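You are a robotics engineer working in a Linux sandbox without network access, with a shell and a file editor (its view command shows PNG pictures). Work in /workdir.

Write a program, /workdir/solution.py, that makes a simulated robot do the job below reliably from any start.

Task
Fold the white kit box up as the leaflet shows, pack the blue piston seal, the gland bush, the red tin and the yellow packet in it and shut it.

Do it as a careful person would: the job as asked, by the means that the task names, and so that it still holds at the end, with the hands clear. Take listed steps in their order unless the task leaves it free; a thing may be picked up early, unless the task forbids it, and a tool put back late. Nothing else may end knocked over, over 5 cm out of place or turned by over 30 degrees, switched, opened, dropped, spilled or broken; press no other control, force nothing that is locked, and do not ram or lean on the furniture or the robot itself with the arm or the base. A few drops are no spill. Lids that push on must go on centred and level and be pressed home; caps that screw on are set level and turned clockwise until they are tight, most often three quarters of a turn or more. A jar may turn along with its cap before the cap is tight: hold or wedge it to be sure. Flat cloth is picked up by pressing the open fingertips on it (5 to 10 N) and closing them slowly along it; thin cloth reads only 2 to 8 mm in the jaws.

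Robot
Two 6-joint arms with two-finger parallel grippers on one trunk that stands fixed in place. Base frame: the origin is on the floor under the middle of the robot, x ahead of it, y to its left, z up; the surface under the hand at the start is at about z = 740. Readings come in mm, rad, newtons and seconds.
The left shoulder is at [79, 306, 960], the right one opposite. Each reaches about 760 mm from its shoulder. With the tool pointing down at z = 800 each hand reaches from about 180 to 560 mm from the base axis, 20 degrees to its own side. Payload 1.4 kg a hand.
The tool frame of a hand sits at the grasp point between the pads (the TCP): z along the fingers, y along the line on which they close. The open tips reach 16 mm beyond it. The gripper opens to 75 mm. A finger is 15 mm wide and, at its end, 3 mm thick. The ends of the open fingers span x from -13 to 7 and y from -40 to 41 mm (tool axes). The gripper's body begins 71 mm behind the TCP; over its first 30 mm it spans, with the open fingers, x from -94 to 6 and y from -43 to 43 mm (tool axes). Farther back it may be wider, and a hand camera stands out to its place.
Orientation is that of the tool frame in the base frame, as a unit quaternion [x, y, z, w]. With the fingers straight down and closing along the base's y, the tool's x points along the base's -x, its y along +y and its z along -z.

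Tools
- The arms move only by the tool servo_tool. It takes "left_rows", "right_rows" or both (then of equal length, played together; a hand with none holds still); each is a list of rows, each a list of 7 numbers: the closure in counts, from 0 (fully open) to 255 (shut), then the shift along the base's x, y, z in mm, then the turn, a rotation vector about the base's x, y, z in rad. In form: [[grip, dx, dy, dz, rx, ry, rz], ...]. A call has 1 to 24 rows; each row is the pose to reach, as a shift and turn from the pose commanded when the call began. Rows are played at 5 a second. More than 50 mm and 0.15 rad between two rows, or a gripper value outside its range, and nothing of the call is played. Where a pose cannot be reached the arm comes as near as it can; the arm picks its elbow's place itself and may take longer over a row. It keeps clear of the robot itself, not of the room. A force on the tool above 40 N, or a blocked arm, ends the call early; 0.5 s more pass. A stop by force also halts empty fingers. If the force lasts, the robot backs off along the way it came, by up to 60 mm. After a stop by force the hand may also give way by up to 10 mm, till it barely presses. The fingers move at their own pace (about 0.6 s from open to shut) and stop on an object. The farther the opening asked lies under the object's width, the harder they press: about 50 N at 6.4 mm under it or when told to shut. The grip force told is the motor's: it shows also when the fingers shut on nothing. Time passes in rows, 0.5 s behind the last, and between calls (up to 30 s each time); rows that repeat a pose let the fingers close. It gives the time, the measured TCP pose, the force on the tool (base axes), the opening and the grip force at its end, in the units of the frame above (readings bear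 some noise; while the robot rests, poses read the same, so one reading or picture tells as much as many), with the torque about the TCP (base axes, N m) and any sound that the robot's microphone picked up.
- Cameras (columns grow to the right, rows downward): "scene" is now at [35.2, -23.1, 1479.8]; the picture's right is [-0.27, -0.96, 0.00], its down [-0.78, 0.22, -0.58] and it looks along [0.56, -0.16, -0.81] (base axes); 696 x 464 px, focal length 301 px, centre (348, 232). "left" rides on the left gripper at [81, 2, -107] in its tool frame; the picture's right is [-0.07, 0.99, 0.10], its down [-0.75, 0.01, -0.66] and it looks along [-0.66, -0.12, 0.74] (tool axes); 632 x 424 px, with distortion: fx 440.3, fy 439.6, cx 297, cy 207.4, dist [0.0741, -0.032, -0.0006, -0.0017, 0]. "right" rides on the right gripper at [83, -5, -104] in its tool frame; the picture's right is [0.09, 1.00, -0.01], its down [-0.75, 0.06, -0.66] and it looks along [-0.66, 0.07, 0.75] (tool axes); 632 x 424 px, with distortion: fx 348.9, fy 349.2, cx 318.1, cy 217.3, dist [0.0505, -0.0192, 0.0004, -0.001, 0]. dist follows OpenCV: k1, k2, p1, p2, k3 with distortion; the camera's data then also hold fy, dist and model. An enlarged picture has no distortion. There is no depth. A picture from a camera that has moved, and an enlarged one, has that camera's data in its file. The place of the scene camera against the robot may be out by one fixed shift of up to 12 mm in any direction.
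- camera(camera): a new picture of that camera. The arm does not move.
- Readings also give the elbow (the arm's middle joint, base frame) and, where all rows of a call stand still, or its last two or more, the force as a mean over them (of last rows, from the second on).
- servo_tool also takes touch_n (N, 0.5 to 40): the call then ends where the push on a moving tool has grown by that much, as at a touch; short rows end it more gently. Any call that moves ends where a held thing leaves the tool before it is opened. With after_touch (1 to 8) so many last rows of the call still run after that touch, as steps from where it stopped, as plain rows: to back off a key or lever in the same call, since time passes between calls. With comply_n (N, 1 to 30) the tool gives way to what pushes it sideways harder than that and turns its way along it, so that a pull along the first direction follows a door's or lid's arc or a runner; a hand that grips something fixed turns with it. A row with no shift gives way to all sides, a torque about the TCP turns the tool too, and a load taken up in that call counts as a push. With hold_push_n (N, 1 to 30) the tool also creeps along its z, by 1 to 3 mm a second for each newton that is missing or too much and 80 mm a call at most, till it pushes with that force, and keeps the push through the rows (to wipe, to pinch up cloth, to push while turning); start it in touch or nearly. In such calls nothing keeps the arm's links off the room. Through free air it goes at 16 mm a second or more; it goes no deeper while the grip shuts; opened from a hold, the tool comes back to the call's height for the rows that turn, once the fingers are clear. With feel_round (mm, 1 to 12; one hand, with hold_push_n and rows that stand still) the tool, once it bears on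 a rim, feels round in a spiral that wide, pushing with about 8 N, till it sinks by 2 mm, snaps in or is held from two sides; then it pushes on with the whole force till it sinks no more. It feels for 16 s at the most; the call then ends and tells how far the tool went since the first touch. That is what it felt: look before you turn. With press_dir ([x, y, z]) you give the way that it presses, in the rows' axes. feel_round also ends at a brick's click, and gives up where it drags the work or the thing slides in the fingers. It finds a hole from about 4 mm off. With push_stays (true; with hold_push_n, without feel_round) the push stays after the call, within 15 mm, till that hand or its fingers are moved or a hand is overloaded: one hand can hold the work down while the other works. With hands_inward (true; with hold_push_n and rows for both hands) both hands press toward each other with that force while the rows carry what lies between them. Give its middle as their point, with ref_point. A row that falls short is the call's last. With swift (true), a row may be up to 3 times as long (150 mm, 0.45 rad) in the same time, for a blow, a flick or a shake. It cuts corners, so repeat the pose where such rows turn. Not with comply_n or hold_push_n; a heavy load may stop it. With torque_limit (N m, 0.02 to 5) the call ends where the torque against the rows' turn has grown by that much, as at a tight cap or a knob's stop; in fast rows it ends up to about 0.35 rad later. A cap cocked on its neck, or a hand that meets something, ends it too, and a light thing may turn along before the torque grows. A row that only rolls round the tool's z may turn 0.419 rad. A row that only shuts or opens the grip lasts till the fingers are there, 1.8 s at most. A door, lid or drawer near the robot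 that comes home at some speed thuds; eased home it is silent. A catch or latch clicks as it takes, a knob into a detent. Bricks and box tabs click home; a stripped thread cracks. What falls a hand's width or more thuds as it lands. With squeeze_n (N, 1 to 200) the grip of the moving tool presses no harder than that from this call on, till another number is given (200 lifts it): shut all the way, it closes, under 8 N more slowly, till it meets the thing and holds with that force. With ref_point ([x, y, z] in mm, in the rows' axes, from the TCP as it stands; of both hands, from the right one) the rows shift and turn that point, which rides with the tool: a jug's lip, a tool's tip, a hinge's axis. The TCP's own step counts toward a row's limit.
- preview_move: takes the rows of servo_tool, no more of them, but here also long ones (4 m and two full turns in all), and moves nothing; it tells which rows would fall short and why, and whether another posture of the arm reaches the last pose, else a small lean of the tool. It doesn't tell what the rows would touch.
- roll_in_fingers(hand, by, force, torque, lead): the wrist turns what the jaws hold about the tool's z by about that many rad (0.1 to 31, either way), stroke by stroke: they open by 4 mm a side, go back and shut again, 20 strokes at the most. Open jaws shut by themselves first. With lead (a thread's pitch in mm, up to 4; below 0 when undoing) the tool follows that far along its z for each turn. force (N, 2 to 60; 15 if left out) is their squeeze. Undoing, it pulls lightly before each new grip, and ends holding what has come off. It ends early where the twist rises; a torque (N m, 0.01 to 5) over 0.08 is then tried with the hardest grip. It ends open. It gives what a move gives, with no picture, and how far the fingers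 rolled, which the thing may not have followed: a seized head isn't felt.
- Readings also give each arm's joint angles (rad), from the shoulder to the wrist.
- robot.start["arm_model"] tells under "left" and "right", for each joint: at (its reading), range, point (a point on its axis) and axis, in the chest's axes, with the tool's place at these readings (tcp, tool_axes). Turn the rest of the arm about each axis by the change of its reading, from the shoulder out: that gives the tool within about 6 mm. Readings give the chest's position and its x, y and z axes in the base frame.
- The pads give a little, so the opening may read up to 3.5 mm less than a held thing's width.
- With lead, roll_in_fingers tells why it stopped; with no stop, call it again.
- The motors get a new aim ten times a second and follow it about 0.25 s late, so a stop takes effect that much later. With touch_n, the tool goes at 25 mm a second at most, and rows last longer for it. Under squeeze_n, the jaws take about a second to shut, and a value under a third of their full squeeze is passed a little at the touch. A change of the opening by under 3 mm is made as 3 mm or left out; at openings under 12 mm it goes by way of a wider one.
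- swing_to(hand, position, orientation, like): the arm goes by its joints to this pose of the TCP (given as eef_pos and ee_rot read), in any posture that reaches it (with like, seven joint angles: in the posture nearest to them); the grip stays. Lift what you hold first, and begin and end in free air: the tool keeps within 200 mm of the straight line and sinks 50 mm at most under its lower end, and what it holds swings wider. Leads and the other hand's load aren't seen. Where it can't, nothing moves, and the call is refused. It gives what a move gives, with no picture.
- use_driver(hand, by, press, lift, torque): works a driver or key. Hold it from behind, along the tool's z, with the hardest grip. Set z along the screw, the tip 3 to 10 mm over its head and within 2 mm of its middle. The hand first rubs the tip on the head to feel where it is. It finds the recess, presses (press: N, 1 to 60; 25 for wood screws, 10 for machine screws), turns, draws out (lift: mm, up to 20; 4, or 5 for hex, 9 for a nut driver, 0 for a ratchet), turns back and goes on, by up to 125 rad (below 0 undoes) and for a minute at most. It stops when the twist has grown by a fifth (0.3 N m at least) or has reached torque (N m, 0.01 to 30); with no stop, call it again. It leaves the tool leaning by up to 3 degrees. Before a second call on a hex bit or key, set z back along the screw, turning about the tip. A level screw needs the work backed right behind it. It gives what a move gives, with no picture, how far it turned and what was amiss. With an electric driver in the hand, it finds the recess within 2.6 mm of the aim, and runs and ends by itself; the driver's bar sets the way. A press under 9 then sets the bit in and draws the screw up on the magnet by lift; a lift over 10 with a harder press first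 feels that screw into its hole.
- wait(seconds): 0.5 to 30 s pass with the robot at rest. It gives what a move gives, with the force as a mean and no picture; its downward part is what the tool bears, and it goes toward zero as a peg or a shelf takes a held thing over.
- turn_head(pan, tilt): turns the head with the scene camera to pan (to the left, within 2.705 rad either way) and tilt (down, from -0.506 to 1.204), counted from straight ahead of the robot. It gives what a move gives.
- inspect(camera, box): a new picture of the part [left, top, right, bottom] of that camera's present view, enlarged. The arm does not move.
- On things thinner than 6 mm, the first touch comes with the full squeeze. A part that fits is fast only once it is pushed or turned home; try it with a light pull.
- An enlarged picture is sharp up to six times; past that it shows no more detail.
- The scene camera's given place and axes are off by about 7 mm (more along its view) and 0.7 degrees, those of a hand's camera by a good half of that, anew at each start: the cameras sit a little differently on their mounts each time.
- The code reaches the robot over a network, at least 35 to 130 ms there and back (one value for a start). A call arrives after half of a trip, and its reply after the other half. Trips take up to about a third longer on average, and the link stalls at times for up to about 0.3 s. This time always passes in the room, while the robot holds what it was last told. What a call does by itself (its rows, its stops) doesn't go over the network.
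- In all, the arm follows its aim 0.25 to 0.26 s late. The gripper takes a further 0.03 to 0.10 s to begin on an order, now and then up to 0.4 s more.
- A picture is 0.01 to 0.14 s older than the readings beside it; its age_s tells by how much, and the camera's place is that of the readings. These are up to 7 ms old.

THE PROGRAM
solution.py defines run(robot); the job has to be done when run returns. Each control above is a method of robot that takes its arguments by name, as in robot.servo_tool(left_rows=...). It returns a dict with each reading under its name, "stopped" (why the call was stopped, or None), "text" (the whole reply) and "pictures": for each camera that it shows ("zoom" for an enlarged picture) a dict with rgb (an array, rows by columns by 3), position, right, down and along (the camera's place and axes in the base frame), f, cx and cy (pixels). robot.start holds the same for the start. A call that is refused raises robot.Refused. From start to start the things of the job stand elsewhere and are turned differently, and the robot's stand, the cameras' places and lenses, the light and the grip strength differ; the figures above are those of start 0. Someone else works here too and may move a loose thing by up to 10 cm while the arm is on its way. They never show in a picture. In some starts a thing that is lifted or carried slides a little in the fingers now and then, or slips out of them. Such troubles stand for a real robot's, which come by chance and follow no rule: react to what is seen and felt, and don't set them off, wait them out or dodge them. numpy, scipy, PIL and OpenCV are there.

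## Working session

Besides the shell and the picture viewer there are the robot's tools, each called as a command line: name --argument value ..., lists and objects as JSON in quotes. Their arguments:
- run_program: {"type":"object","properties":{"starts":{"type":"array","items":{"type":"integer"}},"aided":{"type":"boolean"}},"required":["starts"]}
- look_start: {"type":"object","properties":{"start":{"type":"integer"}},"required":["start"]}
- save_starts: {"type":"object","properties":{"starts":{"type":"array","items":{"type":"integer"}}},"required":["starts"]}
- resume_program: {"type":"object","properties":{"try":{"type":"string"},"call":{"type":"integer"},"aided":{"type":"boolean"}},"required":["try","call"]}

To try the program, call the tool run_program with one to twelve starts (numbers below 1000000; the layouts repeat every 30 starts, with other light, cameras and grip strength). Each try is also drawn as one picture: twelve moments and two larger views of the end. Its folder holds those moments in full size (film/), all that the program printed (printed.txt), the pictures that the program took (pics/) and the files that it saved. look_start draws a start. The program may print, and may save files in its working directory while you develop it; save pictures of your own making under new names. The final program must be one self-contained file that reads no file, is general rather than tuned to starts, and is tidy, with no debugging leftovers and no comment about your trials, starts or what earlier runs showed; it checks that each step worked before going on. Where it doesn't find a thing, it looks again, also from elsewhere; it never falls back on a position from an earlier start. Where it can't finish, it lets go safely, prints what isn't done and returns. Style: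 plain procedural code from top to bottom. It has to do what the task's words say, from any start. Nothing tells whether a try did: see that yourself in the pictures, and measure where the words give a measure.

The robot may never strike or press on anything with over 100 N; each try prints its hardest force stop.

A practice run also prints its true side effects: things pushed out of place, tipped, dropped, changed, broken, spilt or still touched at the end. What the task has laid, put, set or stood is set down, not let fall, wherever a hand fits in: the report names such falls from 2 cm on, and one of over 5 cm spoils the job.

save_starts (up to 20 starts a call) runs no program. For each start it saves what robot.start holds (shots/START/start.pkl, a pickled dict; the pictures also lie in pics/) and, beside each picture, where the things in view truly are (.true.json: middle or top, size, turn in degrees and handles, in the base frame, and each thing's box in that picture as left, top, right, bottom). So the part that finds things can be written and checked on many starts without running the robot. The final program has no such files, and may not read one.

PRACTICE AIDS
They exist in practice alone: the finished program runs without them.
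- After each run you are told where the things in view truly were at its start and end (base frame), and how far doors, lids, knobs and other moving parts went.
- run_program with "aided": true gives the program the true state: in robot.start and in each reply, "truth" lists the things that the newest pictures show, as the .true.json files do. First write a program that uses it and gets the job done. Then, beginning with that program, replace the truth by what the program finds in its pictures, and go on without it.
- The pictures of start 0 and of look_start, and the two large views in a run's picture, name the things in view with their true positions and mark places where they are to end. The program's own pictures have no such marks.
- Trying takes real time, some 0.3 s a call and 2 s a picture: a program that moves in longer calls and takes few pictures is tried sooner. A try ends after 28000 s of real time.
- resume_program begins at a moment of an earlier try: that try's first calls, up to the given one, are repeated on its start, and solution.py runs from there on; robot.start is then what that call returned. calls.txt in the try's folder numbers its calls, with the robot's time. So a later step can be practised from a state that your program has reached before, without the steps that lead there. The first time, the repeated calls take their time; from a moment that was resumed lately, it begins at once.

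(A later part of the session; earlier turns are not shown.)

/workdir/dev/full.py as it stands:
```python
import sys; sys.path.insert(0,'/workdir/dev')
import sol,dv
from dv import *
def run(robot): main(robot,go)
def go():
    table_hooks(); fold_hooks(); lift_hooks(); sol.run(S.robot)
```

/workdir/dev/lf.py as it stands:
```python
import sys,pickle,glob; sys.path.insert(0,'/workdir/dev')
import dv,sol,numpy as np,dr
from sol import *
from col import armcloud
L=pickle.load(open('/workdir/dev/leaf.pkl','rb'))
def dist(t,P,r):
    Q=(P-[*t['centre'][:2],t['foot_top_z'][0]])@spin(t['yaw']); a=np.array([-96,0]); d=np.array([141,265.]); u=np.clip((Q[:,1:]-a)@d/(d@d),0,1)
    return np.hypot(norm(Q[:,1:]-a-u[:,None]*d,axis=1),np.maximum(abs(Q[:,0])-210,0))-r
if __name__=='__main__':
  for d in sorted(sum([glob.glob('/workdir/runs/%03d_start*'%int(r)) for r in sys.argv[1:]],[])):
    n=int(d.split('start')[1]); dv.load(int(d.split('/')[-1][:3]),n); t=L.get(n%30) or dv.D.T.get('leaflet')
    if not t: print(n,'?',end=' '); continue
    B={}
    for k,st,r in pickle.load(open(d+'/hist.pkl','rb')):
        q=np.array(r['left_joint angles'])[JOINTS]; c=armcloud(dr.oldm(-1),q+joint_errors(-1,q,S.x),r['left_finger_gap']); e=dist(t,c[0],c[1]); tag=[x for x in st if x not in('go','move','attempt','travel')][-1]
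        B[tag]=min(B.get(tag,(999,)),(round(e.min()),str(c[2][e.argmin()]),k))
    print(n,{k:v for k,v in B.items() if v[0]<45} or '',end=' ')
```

```bash
cd /workdir && cat dev/pb.py; timeout 560 python3 dev/pb.py sol | head -60
```

```text
"""benchmark of see_parts: pb.py module [fallen]"""
import sys,pickle,importlib; sys.path.insert(0,'/workdir/dev')
import numpy as np,cv2
from numpy.linalg import norm
np.set_printoptions(precision=2,suppress=True,linewidth=200)
m=importlib.import_module(sys.argv[1]); S=m.S; lsa=m.linear_sum_assignment; G={}
def spy(d):
    f=sys._getframe(1).f_locals; G.update(d=d,p=f['places']); return lsa(d)
m.linear_sum_assignment=spy
n0=m.norm
def nspy(a,*x,**k):
    if np.shape(a)==(5,):
        f=sys._getframe(1).f_locals
        if 'looks' in f: G['L'][len(f['places'])-1]=f['looks']
    return n0(a,*x,**k)
m.norm=nspy
out=[]; false=[]
for n,(r,s,W,v0,x0) in pickle.load(open('/workdir/dev/pb.pkl','rb')).items():
    vars(S).update(s); S.fallen=set(m.PARTS) if sys.argv[2:] else set(); S.x=x0.copy(); m.map_table(dict(v0,rgb=cv2.imdecode(v0['rgb'],1)))
    for v in W:
        v=dict(v,rgb=cv2.imdecode(v['rgb'],1)); S.x=v['x']; T={k:np.array(v['T'][k]['centre']) for k in m.PARTS if k in v['T']}; names=list(T); G['L']={}
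        tip=m.true_pose(v['side'],v['q'])[0] if v['side'] else None
        if v['side'] and tip[2]-S.x[3]<170:
            names=[min(T,key=lambda k:norm(T[k]-tip))]; found=m.see_parts(v,T[names[0]][:2],(140,140))
        else: found=m.see_parts(v)
        for k in names:
            if m.from_box()[m.cells(T[k])]<0: continue
            vis=m.plan_view(v,T[k][:2]+np.stack(np.meshgrid(*[np.arange(-24,25,6.)]*2),-1),9)[1].mean()
            e=[norm(p[:2]-T[k][:2]) for p in G['p']]; i=int(np.argmin(e)) if e and min(e)<32 else None
            ok=k in found and norm(found[k][:2]-T[k][:2])<32
            if k in found and not ok: false.append((n,v['n'],v['side'],k[0],round(vis,2),(found[k][:2]-T[k][:2]).round().tolist()))
            rival=min([G['d'][j,list(m.PARTS).index(k)] for j in range(len(e)) if e[j]>32],default=99)
            out.append(dict(n=n,c=v['n'],s=v['side'],k=k,vis=vis,ok=ok,d=G['d'][i,list(m.PARTS).index(k)] if i is not None else 99,L=G['L'].get(i),p=found.get(k),rival=rival,top=(S.top[m.cells(T[k])],getattr(S,'from_edge',S.top)[m.cells(T[k])]),rp=[(G['p'][j][:2].astype(int).tolist(),int(S.top[m.cells(G['p'][j])]),int(getattr(S,'from_edge',S.top)[m.cells(G['p'][j])])) for j in range(len(e)) if G['d'][j,list(m.PARTS).index(k)]==rival and min(norm(G['p'][j][:2]-t[:2]) for t in T.values())>32],yaw=v['T'][k]['yaw']))
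pickle.dump(out,open('/tmp/pb_%s.pkl'%sys.argv[1],'wb'))
for k in m.PARTS:
    o=sorted([a for a in out if a['k']==k and a['vis']>.9],key=lambda a:-a['d']); L=np.array([a['L'] for a in o if a['ok']])
    print(k,len(o),'missed',sum(not a['ok'] for a in o),'mean',L.mean(0),'sd',L.std(0),'rivals',np.sort([a['rival'] for a in out if a['k']==k])[:5])
    for a in o[:4]: print('   ',a['n'],a['c'],a['s'],'%.1f'%a['d'],a['L'])
print('false',false)
yellow packet 202 missed 1 mean [47.47  0.76  0.21 47.64  0.95] sd [5.11 0.24 0.05 3.64 0.02] rivals [1.58 1.64 2.8  3.3  4.03]
    183 30 -1 99.0 None
    0 29 1 3.4 [52.83  1.6   0.22 41.99  0.97]
    0 32 1 3.3 [52.83  1.55  0.25 42.29  0.97]
    64 97 0 2.5 [40.83  0.52  0.15 57.47  0.9 ]
blue piston seal 178 missed 0 mean [-145.21    0.58    0.18   49.48    0.81] sd [5.48 0.14 0.16 3.24 0.01] rivals [4.82 5.51 6.06 6.07 6.38]
    156 755 -1 2.9 [-143.36    0.86    0.94   37.45    0.82]
    109 6 0 2.4 [-132.78    0.33    0.13   46.      0.83]
    41 56 -1 2.4 [-140.3     0.51    0.34   56.34    0.78]
    79 6 0 2.3 [-145.25    0.26    0.08   44.      0.84]
red tin 193 missed 0 mean [ 5.78  1.11  0.11 45.4   0.81] sd [5.65 0.23 0.05 2.48 0.01] rivals [4.31 4.72 5.31 5.32 5.49]
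    78 674 1 2.9 [-5.43  1.6   0.2  45.    0.81]
    27 74 -1 2.8 [-4.71  1.71  0.09 50.    0.81]
    70 689 1 2.8 [-4.    1.66  0.17 47.73  0.79]
    57 68 -1 2.8 [-1.85  1.76  0.07 49.02  0.8 ]
gland bush 194 missed 0 mean [28.77  0.63  0.76 41.33  0.8 ] sd [5.23 0.19 0.25 3.18 0.02] rivals [0.59 2.06 2.91 3.   3.18]
    65 9 0 4.5 [31.9   0.2   0.91 27.11  0.87]
    65 6 0 4.4 [32.13  0.21  0.89 27.11  0.87]
    28 107 0 3.2 [43.12  0.22  0.83 40.92  0.83]
    28 110 0 3.2 [42.82  0.23  0.81 40.45  0.84]
false [(14, 28, -1, 'y', np.float64(0.52), [3.0, -36.0]), (14, 28, -1, 'g', np.float64(0.73), [-3.0, -34.0]), (44, 28, -1, 'g', np.float64(0.11), [-1.0, -39.0]), (74, 28, -1, 'g', np.float64(0.42), [-3.0, -33.0]), (183, 14, -1, 'y', np.float64(0.89), [-43.0, -10.0]), (183, 14, -1, 'g', np.float64(0.0), [-81.0, 13.0]), (183, 24, -1, 'g', np.float64(0.0), [-237.0, 113.0]), (183, 30, -1, 'y', np.float64(1.0), [-18.0, 42.0])]
```

```bash
cd /workdir && cp dev/sol.py dev/cand_120.py && cp dev/full.py solution.py && awk 'length>120' dev/sol.py | wc -l
```

```text
0
```

run_program --starts '[156,186,216,177,183]' --aided true

```text
start 156: the program ran to its end; ended at 963 s after 994 calls; force stops 0; side effects: none; picture: runs/121_start156/film.png
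truly, at the start (base frame, mm): white kit box middle [310.0, 225.0, 746.0], turned -68.0 degrees; blue piston seal middle [187.0, 499.0, 752.0], turned 3.0 degrees; white kit box inside top [312.0, 225.0, 747.0], turned -68.0 degrees; gland bush middle [292.0, 428.0, 753.0], turned -78.0 degrees; red tin middle [342.0, -154.0, 753.0], turned 55.0 degrees; yellow packet middle [426.0, -30.0, 753.0], turned 45.0 degrees; white kit box left side middle [270.0, 326.0, 746.0], turned to 0.0 degrees (shut 90.0, open 0.0); white kit box left back ear middle [359.0, 361.0, 746.0], turned to 0.0 degrees (shut 90.0, open 0.0); white kit box right front ear middle [258.0, 87.0, 746.0], turned to -0.0 degrees (shut 90.0, open 0.0); white kit box back wall middle [400.0, 260.0, 746.0], turned to -0.0 degrees (shut 90.0, open 0.0); white kit box left front ear middle [178.0, 290.0, 746.0], turned to -0.0 degrees (shut 90.0, open 0.0); white kit box left lid wing middle [451.0, 387.0, 746.0], turned to 0.0 degrees (shut 90.0, open 0.0); white kit box right side middle [350.0, 123.0, 746.0], turned to 0.0 degrees (shut 90.0, open 0.0); white kit box front wall middle [220.0, 189.0, 746.0], turned to -0.0 degrees (shut 90.0, open 0.0); white kit box lid middle [485.0, 294.0, 746.0], turned to 0.0 degrees (shut 90.0, open 0.0); white kit box wall top middle [196.0, 180.0, 746.0], turned to -0.0 degrees (shut 90.0, open 0.0)
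truly, at the end (base frame, mm): white kit box middle [352.0, -1.0, 746.0], turned -91.0 degrees; white kit box inside top [354.0, -1.0, 747.0], turned -91.0 degrees; leaflet middle [375.0, 656.0, 877.0], turned -55.0 degrees
truly, parts that move: white kit box left side turns from 90 (shut) to 0 (open) degrees: 0 at the start, 0 to 161.1 on the way, 90.3 at the end; white kit box left back ear turns from 90 (shut) to 0 (open) degrees: 0 at the start, -78.9 to 172 on the way, 89.4 at the end; white kit box right front ear turns from 90 (shut) to 0 (open) degrees: -0 at the start, -78.3 to 172 on the way, 89.6 at the end; white kit box back wall turns from 90 (shut) to 0 (open) degrees: -0 at the start, -0.7 to 90.5 on the way, 90.1 at the end; white kit box left front ear turns from 90 (shut) to 0 (open) degrees: -0 at the start, -78.9 to 172 on the way, 89.6 at the end; white kit box left lid wing turns from 90 (shut) to 0 (open) degrees: 0 at the start, 0 to 172 on the way, 96 at the end; white kit box right side turns from 90 (shut) to 0 (open) degrees: 0 at the start, 0 to 160.9 on the way, 89.9 at the end; white kit box front wall turns from 90 (shut) to 0 (open) degrees: -0 at the start, -0.1 to 90.6 on the way, 89.3 at the end

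start 186: the program ran to its end; ended at 871 s after 993 calls; force stops 0; side effects: none; picture: runs/121_start186/film.png
truly, at the start (base frame, mm): white kit box middle [310.0, 225.0, 746.0], turned -68.0 degrees; blue piston seal middle [187.0, 499.0, 752.0], turned 3.0 degrees; white kit box inside top [312.0, 225.0, 747.0], turned -68.0 degrees; gland bush middle [292.0, 428.0, 753.0], turned -78.0 degrees; red tin middle [342.0, -154.0, 753.0], turned 55.0 degrees; yellow packet middle [426.0, -30.0, 753.0], turned 45.0 degrees; white kit box left side middle [270.0, 326.0, 746.0], turned to 0.0 degrees (shut 90.0, open 0.0); white kit box right front ear middle [258.0, 87.0, 746.0], turned to -0.0 degrees (shut 90.0, open 0.0); white kit box left front ear middle [178.0, 290.0, 746.0], turned to -0.0 degrees (shut 90.0, open 0.0); white kit box left back ear middle [359.0, 361.0, 746.0], turned to 0.0 degrees (shut 90.0, open 0.0); white kit box right side middle [350.0, 123.0, 746.0], turned to 0.0 degrees (shut 90.0, open 0.0); white kit box front wall middle [220.0, 189.0, 746.0], turned to -0.0 degrees (shut 90.0, open 0.0); white kit box back wall middle [400.0, 260.0, 746.0], turned to -0.0 degrees (shut 90.0, open 0.0); white kit box wall top middle [196.0, 180.0, 746.0], turned to -0.0 degrees (shut 90.0, open 0.0); white kit box inner wall middle [172.0, 170.0, 746.0], turned to 0.0 degrees (shut 90.0, open 0.0); white kit box left lid wing middle [451.0, 387.0, 746.0], turned to 0.0 degrees (shut 90.0, open 0.0)
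truly, at the end (base frame, mm): white kit box middle [344.0, 3.0, 746.0], turned -94.0 degrees; white kit box inside top [346.0, 3.0, 747.0], turned -94.0 degrees; leaflet middle [375.0, 656.0, 877.0], turned -55.0 degrees
truly, parts that move: white kit box left side turns from 90 (shut) to 0 (open) degrees: 0 at the start, 0 to 160.7 on the way, 90.1 at the end; white kit box right front ear turns from 90 (shut) to 0 (open) degrees: -0 at the start, -77.8 to 172 on the way, 89.6 at the end; white kit box left front ear turns from 90 (shut) to 0 (open) degrees: -0 at the start, -77.5 to 172 on the way, 89.6 at the end; white kit box left back ear turns from 90 (shut) to 0 (open) degrees: 0 at the start, -77.4 to 172 on the way, 89.4 at the end; white kit box right side turns from 90 (shut) to 0 (open) degrees: 0 at the start, 0 to 160.7 on the way, 90.1 at the end; white kit box front wall turns from 90 (shut) to 0 (open) degrees: -0 at the start, -0 to 90.6 on the way, 89.4 at the end; white kit box back wall turns from 90 (shut) to 0 (open) degrees: -0 at the start, -0.7 to 90.5 on the way, 88.6 at the end; white kit box wall top turns from 90 (shut) to 0 (open) degrees: -0 at the start, -0 to 97.5 on the way, 84.9 at the end

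start 216: the program ran to its end; ended at 1054 s after 1192 calls; force stops 0; side effects: none; picture: runs/121_start216/film.png
truly, at the start (base frame, mm): white kit box middle [310.0, 225.0, 746.0], turned -68.0 degrees; blue piston seal middle [187.0, 499.0, 752.0], turned 3.0 degrees; white kit box inside top [312.0, 225.0, 747.0], turned -68.0 degrees; gland bush middle [292.0, 428.0, 753.0], turned -78.0 degrees; red tin middle [342.0, -154.0, 753.0], turned 55.0 degrees; yellow packet middle [426.0, -30.0, 753.0], turned 45.0 degrees; white kit box right front ear middle [258.0, 87.0, 746.0], turned to -0.0 degrees (shut 90.0, open 0.0); white kit box right side middle [350.0, 123.0, 746.0], turned to 0.0 degrees (shut 90.0, open 0.0); white kit box front wall middle [220.0, 189.0, 746.0], turned to -0.0 degrees (shut 90.0, open 0.0); white kit box wall top middle [196.0, 180.0, 746.0], turned to -0.0 degrees (shut 90.0, open 0.0); white kit box inner wall middle [172.0, 170.0, 746.0], turned to 0.0 degrees (shut 90.0, open 0.0); white kit box left side middle [270.0, 326.0, 746.0], turned to 0.0 degrees (shut 90.0, open 0.0); white kit box left front ear middle [178.0, 290.0, 746.0], turned to -0.0 degrees (shut 90.0, open 0.0); white kit box left back ear middle [359.0, 361.0, 746.0], turned to 0.0 degrees (shut 90.0, open 0.0); white kit box right back ear middle [439.0, 159.0, 746.0], turned to 0.0 degrees (shut 90.0, open 0.0); white kit box back wall middle [400.0, 260.0, 746.0], turned to -0.0 degrees (shut 90.0, open 0.0)
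truly, at the end (base frame, mm): white kit box middle [336.0, 2.0, 746.0], turned -88.0 degrees; white kit box inside top [337.0, 2.0, 747.0], turned -88.0 degrees; leaflet middle [375.0, 656.0, 877.0], turned -55.0 degrees
truly, parts that move: white kit box right front ear turns from 90 (shut) to 0 (open) degrees: -0 at the start, -78.1 to 172 on the way, 89.6 at the end; white kit box right side turns from 90 (shut) to 0 (open) degrees: 0 at the start, 0 to 160.8 on the way, 91 at the end; white kit box front wall turns from 90 (shut) to 0 (open) degrees: -0 at the start, -0 to 91.4 on the way, 89.4 at the end; white kit box wall top turns from 90 (shut) to 0 (open) degrees: -0 at the start, -0 to 98.3 on the way, 85.5 at the end; white kit box inner wall turns from 90 (shut) to 0 (open) degrees: 0 at the start, -6.9 to 109.1 on the way, 93.6 at the end; white kit box left side turns from 90 (shut) to 0 (open) degrees: 0 at the start, 0 to 160.7 on the way, 90.8 at the end; white kit box left front ear turns from 90 (shut) to 0 (open) degrees: -0 at the start, -77.5 to 172 on the way, 89.6 at the end; white kit box left back ear turns from 90 (shut) to 0 (open) degrees: 0 at the start, -77.5 to 172 on the way, 89.4 at the end

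start 177: the program ran to its end; ended at 849 s after 894 calls; force stops 0; side effects: none; picture: runs/121_start177/film.png
truly, at the start (base frame, mm): white kit box middle [329.0, 198.0, 748.0], turned -95.0 degrees; blue piston seal middle [412.0, 395.0, 755.0], turned -137.0 degrees; white kit box inside top [331.0, 198.0, 749.0], turned -95.0 degrees; gland bush middle [337.0, 446.0, 756.0], turned -55.0 degrees; red tin middle [546.0, 28.0, 755.0], turned -121.0 degrees; yellow packet middle [238.0, -103.0, 756.0], turned 101.0 degrees; white kit box left front ear middle [240.0, 316.0, 748.0], turned to -0.0 degrees (shut 90.0, open 0.0); white kit box right side middle [319.0, 89.0, 748.0], turned to 0.0 degrees (shut 90.0, open 0.0); white kit box right front ear middle [220.0, 98.0, 748.0], turned to -0.0 degrees (shut 90.0, open 0.0); white kit box left side middle [339.0, 307.0, 748.0], turned to 0.0 degrees (shut 90.0, open 0.0); white kit box right back ear middle [415.0, 81.0, 748.0], turned to 0.0 degrees (shut 90.0, open 0.0); white kit box front wall middle [233.0, 207.0, 748.0], turned to -0.0 degrees (shut 90.0, open 0.0); white kit box wall top middle [207.0, 209.0, 748.0], turned to -0.0 degrees (shut 90.0, open 0.0); white kit box left back ear middle [435.0, 298.0, 748.0], turned to 0.0 degrees (shut 90.0, open 0.0); white kit box inner wall middle [181.0, 211.0, 748.0], turned to 0.0 degrees (shut 90.0, open 0.0); white kit box back wall middle [425.0, 190.0, 748.0], turned to -0.0 degrees (shut 90.0, open 0.0)
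truly, at the end (base frame, mm): white kit box middle [345.0, -3.0, 748.0], turned -89.0 degrees; white kit box inside top [346.0, -3.0, 749.0], turned -89.0 degrees; leaflet middle [567.0, 575.0, 879.0], turned -70.0 degrees
truly, parts that move: white kit box left front ear turns from 90 (shut) to 0 (open) degrees: -0 at the start, -77.3 to 172 on the way, 89.6 at the end; white kit box right side turns from 90 (shut) to 0 (open) degrees: 0 at the start, 0 to 160.8 on the way, 90.1 at the end; white kit box right front ear turns from 90 (shut) to 0 (open) degrees: -0 at the start, -77.9 to 172 on the way, 89.6 at the end; white kit box left side turns from 90 (shut) to 0 (open) degrees: 0 at the start, 0 to 160.6 on the way, 90.6 at the end; white kit box right back ear turns from 90 (shut) to 0 (open) degrees: 0 at the start, -77.9 to 172 on the way, 89.4 at the end; white kit box front wall turns from 90 (shut) to 0 (open) degrees: -0 at the start, -0 to 90.6 on the way, 89.4 at the end; white kit box wall top turns from 90 (shut) to 0 (open) degrees: -0 at the start, -0 to 97.9 on the way, 87.2 at the end; white kit box left back ear turns from 90 (shut) to 0 (open) degrees: 0 at the start, -77.3 to 172 on the way, 89.4 at the end

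start 183: the program ran to its end; ended at 945 s after 990 calls; force stops 0; side effects: none; picture: runs/121_start183/film.png
truly, at the start (base frame, mm): white kit box middle [428.0, -78.0, 732.0], turned -111.0 degrees; blue piston seal middle [380.0, -400.0, 739.0], turned 100.0 degrees; white kit box inside top [429.0, -78.0, 733.0], turned -111.0 degrees; gland bush middle [646.0, 59.0, 740.0], turned -36.0 degrees; red tin middle [365.0, -248.0, 739.0], turned 91.0 degrees; yellow packet middle [439.0, 130.0, 739.0], turned -179.0 degrees; white kit box inner wall middle [289.0, -24.0, 732.0], turned to -0.0 degrees (shut 90.0, open 0.0); white kit box wall top middle [313.0, -33.0, 732.0], turned to -0.0 degrees (shut 90.0, open 0.0); white kit box front wall middle [337.0, -43.0, 732.0], turned to -0.0 degrees (shut 90.0, open 0.0); white kit box left front ear middle [374.0, 60.0, 732.0], turned to -0.0 degrees (shut 90.0, open 0.0); white kit box right side middle [388.0, -179.0, 732.0], turned to 0.0 degrees (shut 90.0, open 0.0); white kit box right front ear middle [296.0, -144.0, 732.0], turned to -0.0 degrees (shut 90.0, open 0.0); white kit box right back ear middle [478.0, -214.0, 732.0], turned to 0.0 degrees (shut 90.0, open 0.0); white kit box left side middle [467.0, 24.0, 732.0], turned to 0.0 degrees (shut 90.0, open 0.0); white kit box back wall middle [518.0, -112.0, 732.0], turned to -0.0 degrees (shut 90.0, open 0.0); white kit box right lid wing middle [570.0, -239.0, 732.0], turned to 0.0 degrees (shut 90.0, open 0.0)
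truly, at the end (base frame, mm): white kit box middle [329.0, -66.0, 732.0], turned -96.0 degrees; white kit box inside top [331.0, -66.0, 733.0], turned -96.0 degrees; white kit box right side middle [320.0, -152.0, 755.0], turned to 89.9 degrees (shut 90.0, open 0.0); white kit box right lid wing middle [326.0, -146.0, 757.0], turned to 96.0 degrees (shut 90.0, open 0.0)
truly, parts that move: white kit box inner wall turns from 90 (shut) to 0 (open) degrees: -0 at the start, -2.1 to 108.6 on the way, 91.5 at the end; white kit box wall top turns from 90 (shut) to 0 (open) degrees: -0 at the start, -0 to 97.6 on the way, 87.5 at the end; white kit box front wall turns from 90 (shut) to 0 (open) degrees: -0 at the start, -0 to 90.6 on the way, 89.4 at the end; white kit box left front ear turns from 90 (shut) to 0 (open) degrees: -0 at the start, -77.5 to 172 on the way, 89.6 at the end; white kit box right side turns from 90 (shut) to 0 (open) degrees: 0 at the start, 0 to 161 on the way, 89.9 at the end; white kit box right front ear turns from 90 (shut) to 0 (open) degrees: -0 at the start, -78.6 to 172 on the way, 89.6 at the end; white kit box right back ear turns from 90 (shut) to 0 (open) degrees: 0 at the start, -78.6 to 172 on the way, 89.4 at the end; white kit box left side turns from 90 (shut) to 0 (open) degrees: 0 at the start, 0 to 160.6 on the way, 91.2 at the end
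```

```bash
cd /workdir && cp dev/sol.py solution.py && for d in runs/121_start*; do echo "== $d"; tail -n 6 $d/printed.txt | cut -c1-200; done; timeout 500 python3 dev/lf2.py 121; cat dev/fin2.py
```

```text
== runs/121_start156
== runs/121_start177
== runs/121_start183
== runs/121_start186
== runs/121_start216
121_start156 6 moved 0 [-27, 18] {'slide': (8, 'body', 120), 'pick': (10, 'w5', 719), 'settle': (11, 'w5', 723), 'put': (-32, 'w5', 731)}
121_start177 27 moved 0 [-18, -9, 18] {'put': (0, 'fp', 96)}
121_start183 3 moved 0 [18, 36, 45] 
121_start186 6 moved 0 [-27, 9, 18] {'pick': (15, 'w5', 724), 'settle': (14, 'w5', 728), 'put': (-32, 'w5', 736)}
121_start216 6 moved 0 [-27, 9, 18] {'slide': (20, 'body', 208), 'pick': (14, 'w5', 903), 'settle': (15, 'w5', 907), 'put': (-33, 'w5', 915)}
import sys,glob,os,cv2,numpy as np
ds=sum([sorted(glob.glob('/workdir/runs/%s_start*'%a)) for a in sys.argv[1:]],[])
def grid(ims,c):
    while len(ims)%c: ims.append(np.zeros_like(ims[0]))
    return np.vstack([np.hstack(ims[i:i+c]) for i in range(0,len(ims),c)])
key=lambda f:int(os.path.basename(f).split('_')[0])
for tag,k in (('in',-3),('shut',-1)):
    ims=[]
    for d in ds:
        fs=sorted(glob.glob(d+'/pics/*zoom.png'),key=key)
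        im=cv2.resize(cv2.imread(fs[k]),(360,240),interpolation=cv2.INTER_AREA)
        cv2.putText(im,d[-3:],(4,20),0,.7,(0,255,0),2); ims.append(im)
    cv2.imwrite(f'/tmp/{tag}.png',grid(ims,5 if len(ds)>12 else 4))
```

```bash
cd /workdir && for d in runs/121_start*; do echo "== $d"; tail -n 3 $d/log.txt | cut -c1-250; done; python3 dev/fin2.py 118 121 2>&1 | tail -3
```

```text
== runs/121_start156
987 shut_lid t952 [352, -1, -91, 0] T90 I89 B90 Lid95 Fl84 | l e[-1  3  1] F[1 0 0] g65
PRINT The box is folded, packed and shut.
994 end real1083 t963 [352, -1, -91, 0] 
== runs/121_start177
887 shut_lid t838 [345, -3, -89, 0] T87 I92 B89 Lid95 Fl84 | l e[-1  2  0] F[0 0 0] g65
PRINT The box is folded, packed and shut.
894 end real968 t849 [345, -3, -89, 0] 
== runs/121_start183
983 shut_lid t934 [329, -66, -96, 0] B89 Lid95 Fl84 | l e[-1  1  0] F[0 0 0] g65
PRINT The box is folded, packed and shut.
990 end real1051 t945 [329, -66, -96, 0] 
== runs/121_start186
986 shut_lid t860 [344, 3, -94, 0] B89 Lid95 Fl84 | l e[0 3 2] F[ 0  0 -1] g65
PRINT The box is folded, packed and shut.
993 end real996 t871 [344, 3, -94, 0] 
== runs/121_start216
1185 shut_lid t1043 [336, 2, -88, 0] B88 Lid95 Fl84 | l e[-2  3  1] F[ 1  0 -1] g65
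PRINT The box is folded, packed and shut.
1192 end real1192 t1054 [336, 2, -88, 0] 
    im=cv2.resize(cv2.imread(fs[k]),(360,240),interpolation=cv2.INTER_AREA)
                             ~~^^^
IndexError: list index out of range
```

```bash
cd /workdir && sed -n 1,520p solution.py
```

```text
"""Fold the flat kit box, pack the four parts in it and shut it.

Lengths are in mm, forces in N and fold angles in degrees. A hand is named by
its side s: -1 is left, +1 is right. The box frame has its origin under the
middle of the floor panel, x to the right, y toward the lid and z up.
"""
import re
from itertools import product
from types import SimpleNamespace

import cv2
import numpy as np
from scipy.ndimage import binary_fill_holes, distance_transform_edt, label, map_coordinates
from scipy.optimize import linear_sum_assignment, lsq_linear
from scipy.spatial.transform import Rotation

S = SimpleNamespace()  # all that is known about the robot and the work
HAND = {-1: "left", 1: "right"}
Z = np.array([0, 0, 1.0])
rad, deg, norm = np.radians, np.degrees, np.linalg.norm


class Stuck(Exception):
    """A step could not be done."""


# ---------------------------------------------------------------- geometry


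def sn(a):
    return np.sin(rad(a))


def cs(a):
    return np.cos(rad(a))


def wrap(a):
    return (a + 180) % 360 - 180


def unit(v):
    v = np.asarray(v, float)
    return v / (norm(v, axis=-1, keepdims=True) + 1e-12)


def bearing_of(v):
    return deg(np.arctan2(v[1], v[0]))


def rot(v):
    """The rotation matrix of a rotation vector (rad)."""
    return cv2.Rodrigues(np.array(v, float))[0]


def rotvec(R):
    return Rotation.from_matrix(R).as_rotvec()


def spin(a):
    return rot([0, 0, rad(a)])


def axes(z, x):
    """Tool axes with z as given and x as near to the given way as can be."""
    z = unit(z)
    x = unit(np.array(x, float) - z * (z @ x))
    return np.c_[x, np.cross(z, x), z]


def about(point, turn):
    """The 4 x 4 motion that turns about a point (rotation vector in degrees)."""
    M = np.eye(4)
    M[:3, :3] = rot(rad(turn))
    M[:3, 3] = point - M[:3, :3] @ point
    return M


def apply(M, p):
    return np.asarray(p, float) @ M[:3, :3].T + M[:3, 3]


# ---------------------------------------------------------------- the box

CARD = 1.4  # half the card's thickness


def mirrored(half):
    return half + [(-x, y) for x, y in half[::-1]]


def make_panels():
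    """name: (parent, point on the crease, crease axis, outline when flat)"""
    panels = {
        "floor": (None, None, None, mirrored([(86.5, -74), (86.5, 74)])),
        "front": ("floor", (0, -74), (-1, 0), mirrored([(87.4, -119), (87.4, -79), (86, -74)])),
        "top": ("front", (0, -119), (-1, 0), mirrored([(83.1, -125.9), (83.1, -119)])),
        "inner": ("top", (0, -125.9), (-1, 0), mirrored(
            [(29.7, -167.5), (32, -170.5), (62.6, -170.5), (64.6, -167.5), (80.3, -167.5), (83.1, -125.9)])),
        "back": ("floor", (0, 74), (1, 0), mirrored([(86, 74), (86, 119.1)])),
        "lid": ("back", (0, 119.1), (1, 0), mirrored([(82.1, 119.1), (82.1, 256.4), (76.8, 257.6)])),
        "flap": ("lid", (0, 257.6), (1, 0), mirrored([(76.8, 257.6), (65.2, 293.1)])),
    }
    for s in (-1, 1):
        for name, parent, point, axis, outline in [
            ("side", "floor", (s * 86.5, 0), (0, -s), [(86.5, -70.8), (130.6, -70.8), (130.6, 70.8), (86.5, 70.8)]),
            ("front ear", ("side", s), (0, -70.8), (-1, 0),
             [(89.2, -70.8), (89.2, -128.3), (118.8, -128.3), (128.7, -108.3), (128.7, -70.8)]),
            ("back ear", ("side", s), (0, 70.8), (1, 0),
             [(128.7, 70.8), (128.7, 103), (118.8, 123), (89.2, 123), (89.2, 70.8)]),
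            ("wing", "lid", (s * 82.1, 0), (0, -s),
             [(82.1, 125), (88.9, 126.8), (97.6, 132.6), (108.6, 146.8), (118.3, 165.5), (118.3, 235.7),
              (82.1, 249.6)]),
        ]:
            panels[name, s] = (parent, point, axis, [(s * x, y) for x, y in outline][::s])
    return panels


PANELS = make_panels()
NAMES = list(PANELS)

# What is estimated from the pictures lies in one vector, S.x: the box's x, y and
# yaw, the table's height, how far the tray is rocked back, the fold angles, the
# error of the scene camera and, for each arm, the errors of its joints (0:6),
# of its stand (6:11) and of its camera's mount (11:17), and its sag (17:20).
TABLE, ROCK = 3, 4
FOLD = {name: 4 + i for i, name in enumerate(NAMES)}
UPRIGHT = [FOLD[name] for name in NAMES if isinstance(name, tuple)]  # folds that spring back to upright at most
SCENE = slice(19, 25)
ARM = {-1: slice(25, 45), 1: slice(45, 65)}
SPREAD = np.r_[0, 0, 0, 10, np.zeros(15), [9] * 3, [.7] * 3,
               ([2.5] * 6 + [8, 8, 3, .3, .3] + [4] * 3 + [.5] * 3 + [1] * 3) * 2]


def box_frame(x):
    M = np.eye(4)
    M[:3, :3] = spin(x[2])
    M[:3, 3] = x[0], x[1], x[TABLE]
    return M


def panel_frames(x):
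    """For each panel, the motion from the flat blank to where it is."""
    F = [box_frame(x) @ about([0, 74, CARD], [-x[ROCK], 0, 0])]
    for name in NAMES[1:]:
        parent, point, axis, _ = PANELS[name]
        F.append(F[NAMES.index(parent)] @ about([*point, CARD], np.array([*axis, 0]) * x[FOLD[name]]))
    return np.array(F)


def angle(name):
    return S.x[FOLD[name]]


def at(*p):
    """A point of the box frame in the base frame."""
    return apply(box_frame(S.x), p)


def along(*v):
    """A direction of the box frame in the base frame."""
    return spin(S.x[2]) @ np.array(v, float)


def tool(z, x=(0, -1, 0)):
    """Tool axes given in the box frame."""
    return spin(S.x[2]) @ axes(z, x)


# ---------------------------------------------------------------- the arms

JOINTS = [0, 1, 3, 4, 5, 6]
TIP = np.array([0, 0, 16.0])  # the fingertips in the tool frame
STIFFNESS = np.array([80, 80, 80, 10, 10, 10]) * 1e3  # of the joints, N mm / rad
MARGINS = rad([[3, 3, 22, 3, 3, 3], [-3] * 6])  # kept from the joints' limits
LAG = np.array([4, 13, 11, 7, 7, 8]) * 1e-3  # by how much friction keeps a joint back, rad


def arm_model(start, s):
    m, chest = start["arm_model"][HAND[s]], np.array(start["chest position"])
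    return dict(at=np.array(m["at"])[JOINTS], range=np.array(m["range"])[JOINTS].T,
                point=np.array(m["point"])[JOINTS] + chest, axis=unit(np.array(m["axis"])[JOINTS]),
                tcp=m["tcp"] + chest, R=Rotation.from_matrix(np.array(m["tool_axes"]).T).as_matrix())


def forward(s, q):
    """The TCP, the tool's axes and each joint's point and axis at these joint angles."""
    m, R, t, points, lines = S.model[s], np.eye(3), np.zeros(3), [], []
    for point, axis, a in zip(m["point"], m["axis"], q - m["at"]):
        points.append(R @ point + t)
        lines.append(R @ axis)
        R = R @ rot(axis * a)
        t = points[-1] - R @ point
    return R @ m["tcp"] + t, R @ m["R"], np.array(points), np.array(lines)


def inverse(s, p, R, q, limits=(-9, 9)):
    """Joint angles near q that bring the fingertips exactly, and the tool's axes nearly, to a pose of the TCP."""
    for k in range(60):
        p0, R0, points, lines = forward(s, q)
        weight = 200 if k < 8 else 25
        e = np.r_[p - p0 + (R - R0) @ TIP, weight * rotvec(R @ R0.T)]
        J = np.c_[np.cross(lines, p0 + R0 @ TIP - points), weight * lines]
        step, low, high = np.linalg.solve(J @ J.T + 25 * np.eye(6), J @ e), limits[0] - q, limits[1] - q
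        if ((step < low) | (step > high)).any():
            step = lsq_linear(np.vstack([J.T, 5 * np.eye(6)]), np.r_[e, np.zeros(6)], (low, high), "bvls").x
        if abs(e).max() < .02 or k > 8 and abs(step).max() < 1e-4:
            break
        q = np.clip(q + step * min(1, .3 / (abs(step).max() + 1e-9)), *limits)
    return q, norm(e[:3]), deg(norm(e[3:]) / weight)


def stand(s, x):
    """Where the arm's stand truly is, as a motion from where it is said to be."""
    c = x[ARM[s]]
    M = about(S.model[s]["point"][0], [c[9], c[10], 0])
    M[:3, 3] += c[6:9]
    return M


def joint_errors(s, q, x):
    c = x[ARM[s]]
    p, R, points, lines = forward(s, q)
    lever = (np.cross(p + R @ [-40, 0, -130] - points, -Z) * lines).sum(1) / 300
    return rad(c[:6] + lever * c[[17, 17, 18, 19, 19, 19]])


def true_pose(s, q, x=None):
    """The fingertips, the tool's axes and the joints as they truly lie at these joint readings."""
    x = S.x if x is None else x
    M = stand(s, x)
    p, R, points, _ = forward(s, q + joint_errors(s, q, x))
    return apply(M, p + R @ TIP), M[:3, :3] @ R, apply(M, points)


def true_inverse(s, tip, R, q):
    """The joint readings for a true pose, and by how many degrees the tool has to lean away from it."""
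    M, limits = np.linalg.inv(stand(s, S.x)), S.model[s]["range"] + MARGINS
    for _ in range(2):
        errors = joint_errors(s, q, S.x)
        q, miss, lean = inverse(s, apply(M, tip - R @ TIP), M[:3, :3] @ R, q + errors, limits + errors)
        q = q - errors
    return q, lean if miss < 4 else 180


def read_pose(s):
    return np.array(S.reply[HAND[s] + "_eef_pos"]), Rotation.from_quat(S.reply[HAND[s] + "_ee_rot"]).as_matrix()


def read_joints(s):
    return inverse(s, *read_pose(s), np.array(S.reply[HAND[s] + "_joint angles"])[JOINTS])[0]


def gap(s):
    return S.reply[HAND[s] + "_finger_gap"]


def tip_now(s):
    return true_pose(s, read_joints(s))[0]


def aim(s):
    return true_pose(s, S.arm[s]["q"])[:2]


def tip_jacobian(s, q):
    p, R, points, lines = forward(s, q)
    return np.cross(lines, p + R @ TIP - points)


def stiffness(s):
    J = tip_jacobian(s, S.arm[s]["q"])
    return np.linalg.inv(J.T @ (J / STIFFNESS[:, None]))


def push_now(s):
    """The force with which the fingertips press, from how far they trail their command."""
    return S.arm[s]["push"] + stiffness(s) @ (aim(s)[0] - tip_now(s))


def call(name, **arguments):
    reply = getattr(S.robot, name)(**arguments)
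    if "left_eef_pos" in reply:
        S.reply = reply
        S.clicks += sum(line.count("click") for line in reply["text"].split("\n") if "heard" in line)
    return reply


def plan(paths, speed, ramp):
    """Each arm's state at every row along paths of (tip, tool axes[, opening[, push]])."""
    here = {s: (*aim(s), S.arm[s]["gap"], S.arm[s]["push"]) for s in paths}
    state, rows = S.arm, []
    for k in range(max(map(len, paths.values()))):
        there, n = {}, 1
        for s, path in paths.items():
            tip, R, opening, push = (*path[min(k, len(path) - 1)], None, None)[:4]
            a = here[s]
            b = there[s] = tip, R, a[2] if opening is None else opening, 0 * Z if push is None else push
            n = max(n, norm(b[0] - a[0]) / speed, norm(rotvec(R @ a[1].T)) / .13, norm(b[3] - a[3]) / ramp)
        for u in np.linspace(0, 1, int(np.ceil(n - .01)) + 1)[1:]:
            state = dict(state)
            for s, old in state.items():
                q, opening, push = old["q"], old["gap"], old["push"]
                if s in paths:
                    a, b = here[s], there[s]
                    tip, opening, push = (a[j] + (b[j] - a[j]) * u for j in (0, 2, 3))
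                    q, lean = true_inverse(s, tip, rot(u * rotvec(b[1] @ a[1].T)) @ a[1], q)
                    if lean > 30:
                        raise Stuck(f"the {HAND[s]} hand cannot reach {tip.round()}")
                lag = np.clip(old["lag"] + 2 * (q - old["q"]), -LAG, LAG)
                low, high = S.model[s]["range"]
                command = np.clip(q + lag + tip_jacobian(s, q) @ push / STIFFNESS, low + .04, high - .04)
                state[s] = dict(q=q, lag=lag, gap=opening, push=push, command=forward(s, command)[:2])
            rows.append(state)
        here = there
    return rows


def make_rows(states, hands):
    """The arguments of one call that plays the first states, and for each row the number of its state."""
    rows, index = {s: [] for s in hands}, []
    last = {s: S.arm[s]["command"] for s in hands}
    for j, state in enumerate(states):
        step = {s: (state[s]["command"][0] - last[s][0], rotvec(state[s]["command"][1] @ last[s][1].T)) for s in hands}
        n = int(max(max(norm(d) / 48, norm(w) / .135) for d, w in step.values())) + 1
        if index and (len(index) + n > 24 or max(norm(r[-1][4:]) for r in rows.values()) > 1.4):
            break
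        for s in hands:
            p, R = S.arm[s]["command"]
            for u in np.linspace(0, 1, n + 1)[1:]:
                rows[s].append([round(255 * (1 - state[s]["gap"] / 75))] + np.r_[
                    last[s][0] + u * step[s][0] - p, rotvec(rot(u * step[s][1]) @ last[s][1] @ R.T)].tolist())
            last[s] = state[s]["command"]
        index += [j] * n
    return {HAND[s] + "_rows": r for s, r in rows.items()}, index


def command_afresh(s):
    """After a stop, the pose that rows count from is known only roughly; this pins it down again."""
    p, R = S.arm[s]["command"]
    S.unsure.discard(s)
    call("swing_to", hand=HAND[s], position=p.tolist(), orientation=Rotation.from_matrix(R).as_quat().tolist())


def move(paths, speed=40, ramp=3, **options):
    """Play the hands' paths together, leaving out a few rows if need be; speed is in mm a row, ramp in N a row."""
    states, hands, stops, left_out = plan(paths, speed, ramp), list(paths), 0, 0
    at_rest = {s: read_pose(s) for s in HAND if s not in paths}
    while states:
        rows, index = make_rows(states, hands)
        short = re.search(r"row (\d+): ([^;]*)", call("preview_move", **rows)["text"])
        if short:
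            del states[index[int(short.group(1)) - 1]]
            left_out += 1
            if left_out > 5:
                raise Stuck(short.group(2))
            continue
        stopped = call("servo_tool", **rows, **options)["stopped"]
        row = re.search(r"row (\d+)", stopped or "")
        j = index[min(len(index), int(row.group(1))) - 1] if row else index[-1]
        S.arm, states = {s: dict(a) for s, a in states[j].items()}, states[j + (not stopped):]
        if stopped:
            hands, stops, options, S.unsure = list(HAND), stops + 1, {}, set(HAND)
            for s in HAND:
                S.arm[s]["command"] = at_rest.get(s, read_pose(s))
            stuck = "left the tool" not in stopped or stops > 5
            for s in HAND if stuck else at_rest if stops == 3 else ():
                S.arm[s].update(q=read_joints(s), push=0 * Z)
                states = [{**state, s: S.arm[s]} for state in states]
            if stuck:
                raise Stuck(stopped)
    for s in S.unsure & set(paths):
        if S.arm[s]["gap"] > 70 and aim(s)[0][2] > S.x[TABLE] + 60:
            command_afresh(s)


def go(s, *path, **options):
    move({s: path}, **options)


def rise(s, height=75, opening=None):
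    """Waypoints that take the push off and lift the hand."""
    tip, R = aim(s)
    return [(tip, R, opening), (np.r_[tip[:2], max(tip[2], S.x[TABLE] + height)], R)]


# ---------------------------------------------------------------- seeing the box


def make_edges():
    """Points along all panel borders: panel, x, y, direction (2), and the crease's index in S.x (0: a cut edge)."""
    rows, labels = [], np.full((480, 280), -1, np.int16)
    for i, (name, (_, _, _, outline)) in enumerate(PANELS.items()):
        corners = np.array(outline, float)
        cv2.fillPoly(labels, [np.round(corners + [140, 180]).astype(np.int32)], i)
        for a, b in zip(corners, np.roll(corners, -1, 0)):
            crease = 0
            for other, (parent, point, axis, _) in PANELS.items():
                if parent and name in (other, parent) and abs((np.array([a, b]) - point) @ axis[::-1]).max() < .1:
                    crease = FOLD[other]
            n = int(norm(b - a) / 4)
            rows += [(i, *(a + (b - a) * (k + .5) / n), *unit(b - a), crease) for k in range(n)]
    return np.array(rows), labels


EDGES, LABELS = make_edges()


def edge_points(x, eye):
    """Where the borders of the faces turned to the eye lie, their directions, and the way out of each face."""
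    F = panel_frames(x)[EDGES[:, 0].astype(int)]
    P = np.einsum("nij,nj->ni", F[:, :3, :2], EDGES[:, 1:3]) + CARD * F[:, :3, 2] + F[:, :3, 3]
    D = np.einsum("nij,nj->ni", F[:, :3, :2], EDGES[:, 3:5])
    out = np.cross(D, F[:, :3, 2])
    face = np.sign(((eye - P) * F[:, :3, 2]).sum(1))[:, None]
    fold = np.clip(x[EDGES[:, 5].astype(int)] * (EDGES[:, 5] > 0) / 90, 0, 1)[:, None]
    return P + CARD * (face * F[:, :3, 2] - np.where(face > 0, 1, -.3) * fold * out), D, out


def arm_balls(s, q, own_camera=False):
    """Balls (x, y, z, radius) that cover an arm."""
    tip, R, joints = true_pose(s, q)
    balls = [(-44, 0, -120, 62), (-44, 0, -170, 50), (-44, 0, -215, 52), (-44, 0, -255, 62)]
    if not own_camera:
        balls += [(95, 0, -143, 34), (55, 0, -146, 18), (25, 0, -146, 18)]
    for x, y, z, r in [(0, 2, -4, 9), (-4, 3, -15, 13), (-12, 4, -30, 21), (-8, 8, -50, 20), (-38, 8, -52, 24),
                       (-12, 12, -76, 26), (-62, 12, -80, 32)]:
        balls += [(x, k * (y + gap(s) / 2), z, r) for k in (-1, 1)]
    balls = np.array(balls, float)
    balls[:, :3] = tip + balls[:, :3] @ R.T
    links = np.vstack([np.linspace(joints[1], joints[2], 8), np.linspace(joints[2], joints[3], 8)])
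    wrist = balls[1, :3] - 60 * unit(np.cross(forward(s, q)[3][3], R[:, 2]))
    return np.vstack([balls, np.c_[links, [66] * 16], [*wrist, 48]])


def hidden(view, eye, P):
    """Which points an arm or the trunk hides from the eye."""
    rays, centres = unit(P - eye), view["balls"][:, :3] - eye
    far = rays @ centres.T
    meets = (centres ** 2).sum(1) - far ** 2 < view["balls"][:, 3] ** 2
    behind = (meets & (far > 0) & (far < norm(P - eye, axis=1)[:, None])).any(1)
    return behind | (view["side"] == 0) & (eye[0] + rays[:, 0] / rays[:, 2] * (880 - eye[2]) < 165)


def picture_axes(picture):
    return Rotation.from_matrix(np.c_[picture["right"], picture["down"], picture["along"]]).as_matrix()


def camera_pose(view, x, wobble=None):
    """The true place and axes of the camera that took a view; its wobble is what is off in this view alone."""
    s, wobble = view["side"], view.get("wobble", np.zeros(6)) if wobble is None else wobble
    if s:
        (tip, R, _), c = true_pose(s, view["q"], x), x[ARM[s]]
        eye, R = tip + R @ (S.mount[s][0] - TIP + c[11:14]), R @ rot(rad(c[14:17])) @ S.mount[s][1]
    else:
        eye, R = view["position"] + x[SCENE][:3], rot(rad(x[SCENE][3:])) @ view["axes"]
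    return eye + wobble[:3], rot(rad(wobble[3:])) @ R


def project(view, eye, R, P):
    """The pixels of points; what lies behind or far beside the camera lands outside the picture."""
    D = (P - eye) @ R
    x, y = (D[..., i] / np.maximum(D[..., 2], 1) for i in (0, 1))
    if "dist" in view:
        k1, k2, p1, p2 = view["dist"][:4]
        r = np.minimum(x * x + y * y, 2)
        k = 1 + k1 * r + k2 * r * r
        x, y = x * k + 2 * p1 * x * y + p2 * (r + 2 * x * x), y * k + p1 * (r + 2 * y * y) + 2 * p2 * x * y
    return np.stack([view["cx"] + view["f"] * x, view["cy"] + view.get("fy", view["f"]) * y], -1)


def in_picture(view, u, margin=5):
    return ((u > margin) & (u < np.array(view["rgb"].shape[1::-1]) - 1 - margin)).all(-1)


def take(s, points=None):
    """A view from a hand's camera or, for s = 0, from the scene camera, enlarged round the points if given."""
    name = HAND.get(s, "scene")
    if points is None:
        view = dict(call("camera", camera=name)["pictures"][name])
    else:
        u = project(S.overview, *camera_pose(S.overview, S.x), points)
        size = np.array(S.overview["rgb"].shape[1::-1])
        half = size * np.clip(((np.ptp(u, axis=0) + 16) / size).max(), 1 / 6, .9) / 2
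        middle = np.clip((u.min(0) + u.max(0)) / 2, half, size - half)
        view = dict(call("inspect", camera=name, box=np.r_[middle - half, middle + half].tolist())["pictures"]["zoom"])
    view.update(side=s, axes=picture_axes(view), balls=np.vstack([arm_balls(k, read_joints(k), k == s) for k in HAND]))
    if s:
        R = view["axes"] @ S.mount[s][1].T
        view["q"] = inverse(s, view["position"] - R @ S.mount[s][0], R, read_joints(s))[0]
        view["load"] = norm(S.arm[s]["push"])
    return view


def channels(view):
    """How white and how warm each pixel is: shaded card can be as dark as the table, but not as coloured."""
    if "channels" not in view:
        rgb = cv2.GaussianBlur(view["rgb"].astype(np.float32), (0, 0), .9)
        view["channels"] = np.dstack([np.log(.7 * rgb.min(2) + .3 * rgb.mean(2) + 25),
                                      1.5 * np.log((rgb[..., 0] + 25) / (rgb[..., 2] + 25))])
    return view["channels"]


def edge_maps(view, slack):
    """How clearly an edge passes within slack pixels of each pixel (0 to 1), for sixteen directions of its normal.

    The first set of maps, for creases, takes any edge; the second favours those that are whiter on the inside.
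    """
    def clearness(g):
        g = np.maximum(g, 0)
        g = cv2.dilate(cv2.blur(g / (g + .008), (3, 3)), np.ones((2 * (slack // 2) + 1,) * 2))
        return cv2.GaussianBlur(g, (0, 0), slack / 2)

    slack = max(1, int(round(slack)))
    if ("maps", slack) not in view:
        smooth = cv2.GaussianBlur(channels(view), (0, 0), 1)
        gx, gy = cv2.Sobel(smooth, -1, 1, 0) / 8, cv2.Sobel(smooth, -1, 0, 1) / 8
        grain = 1.5 * np.median(np.hypot(gx, gy)[::4, ::4], (0, 1))
        maps = view["maps", slack] = np.zeros((2, 16, *gx.shape[:2]), np.float32)
        for i, a in enumerate(np.arange(8, dtype=np.float32) * 22.5):
```

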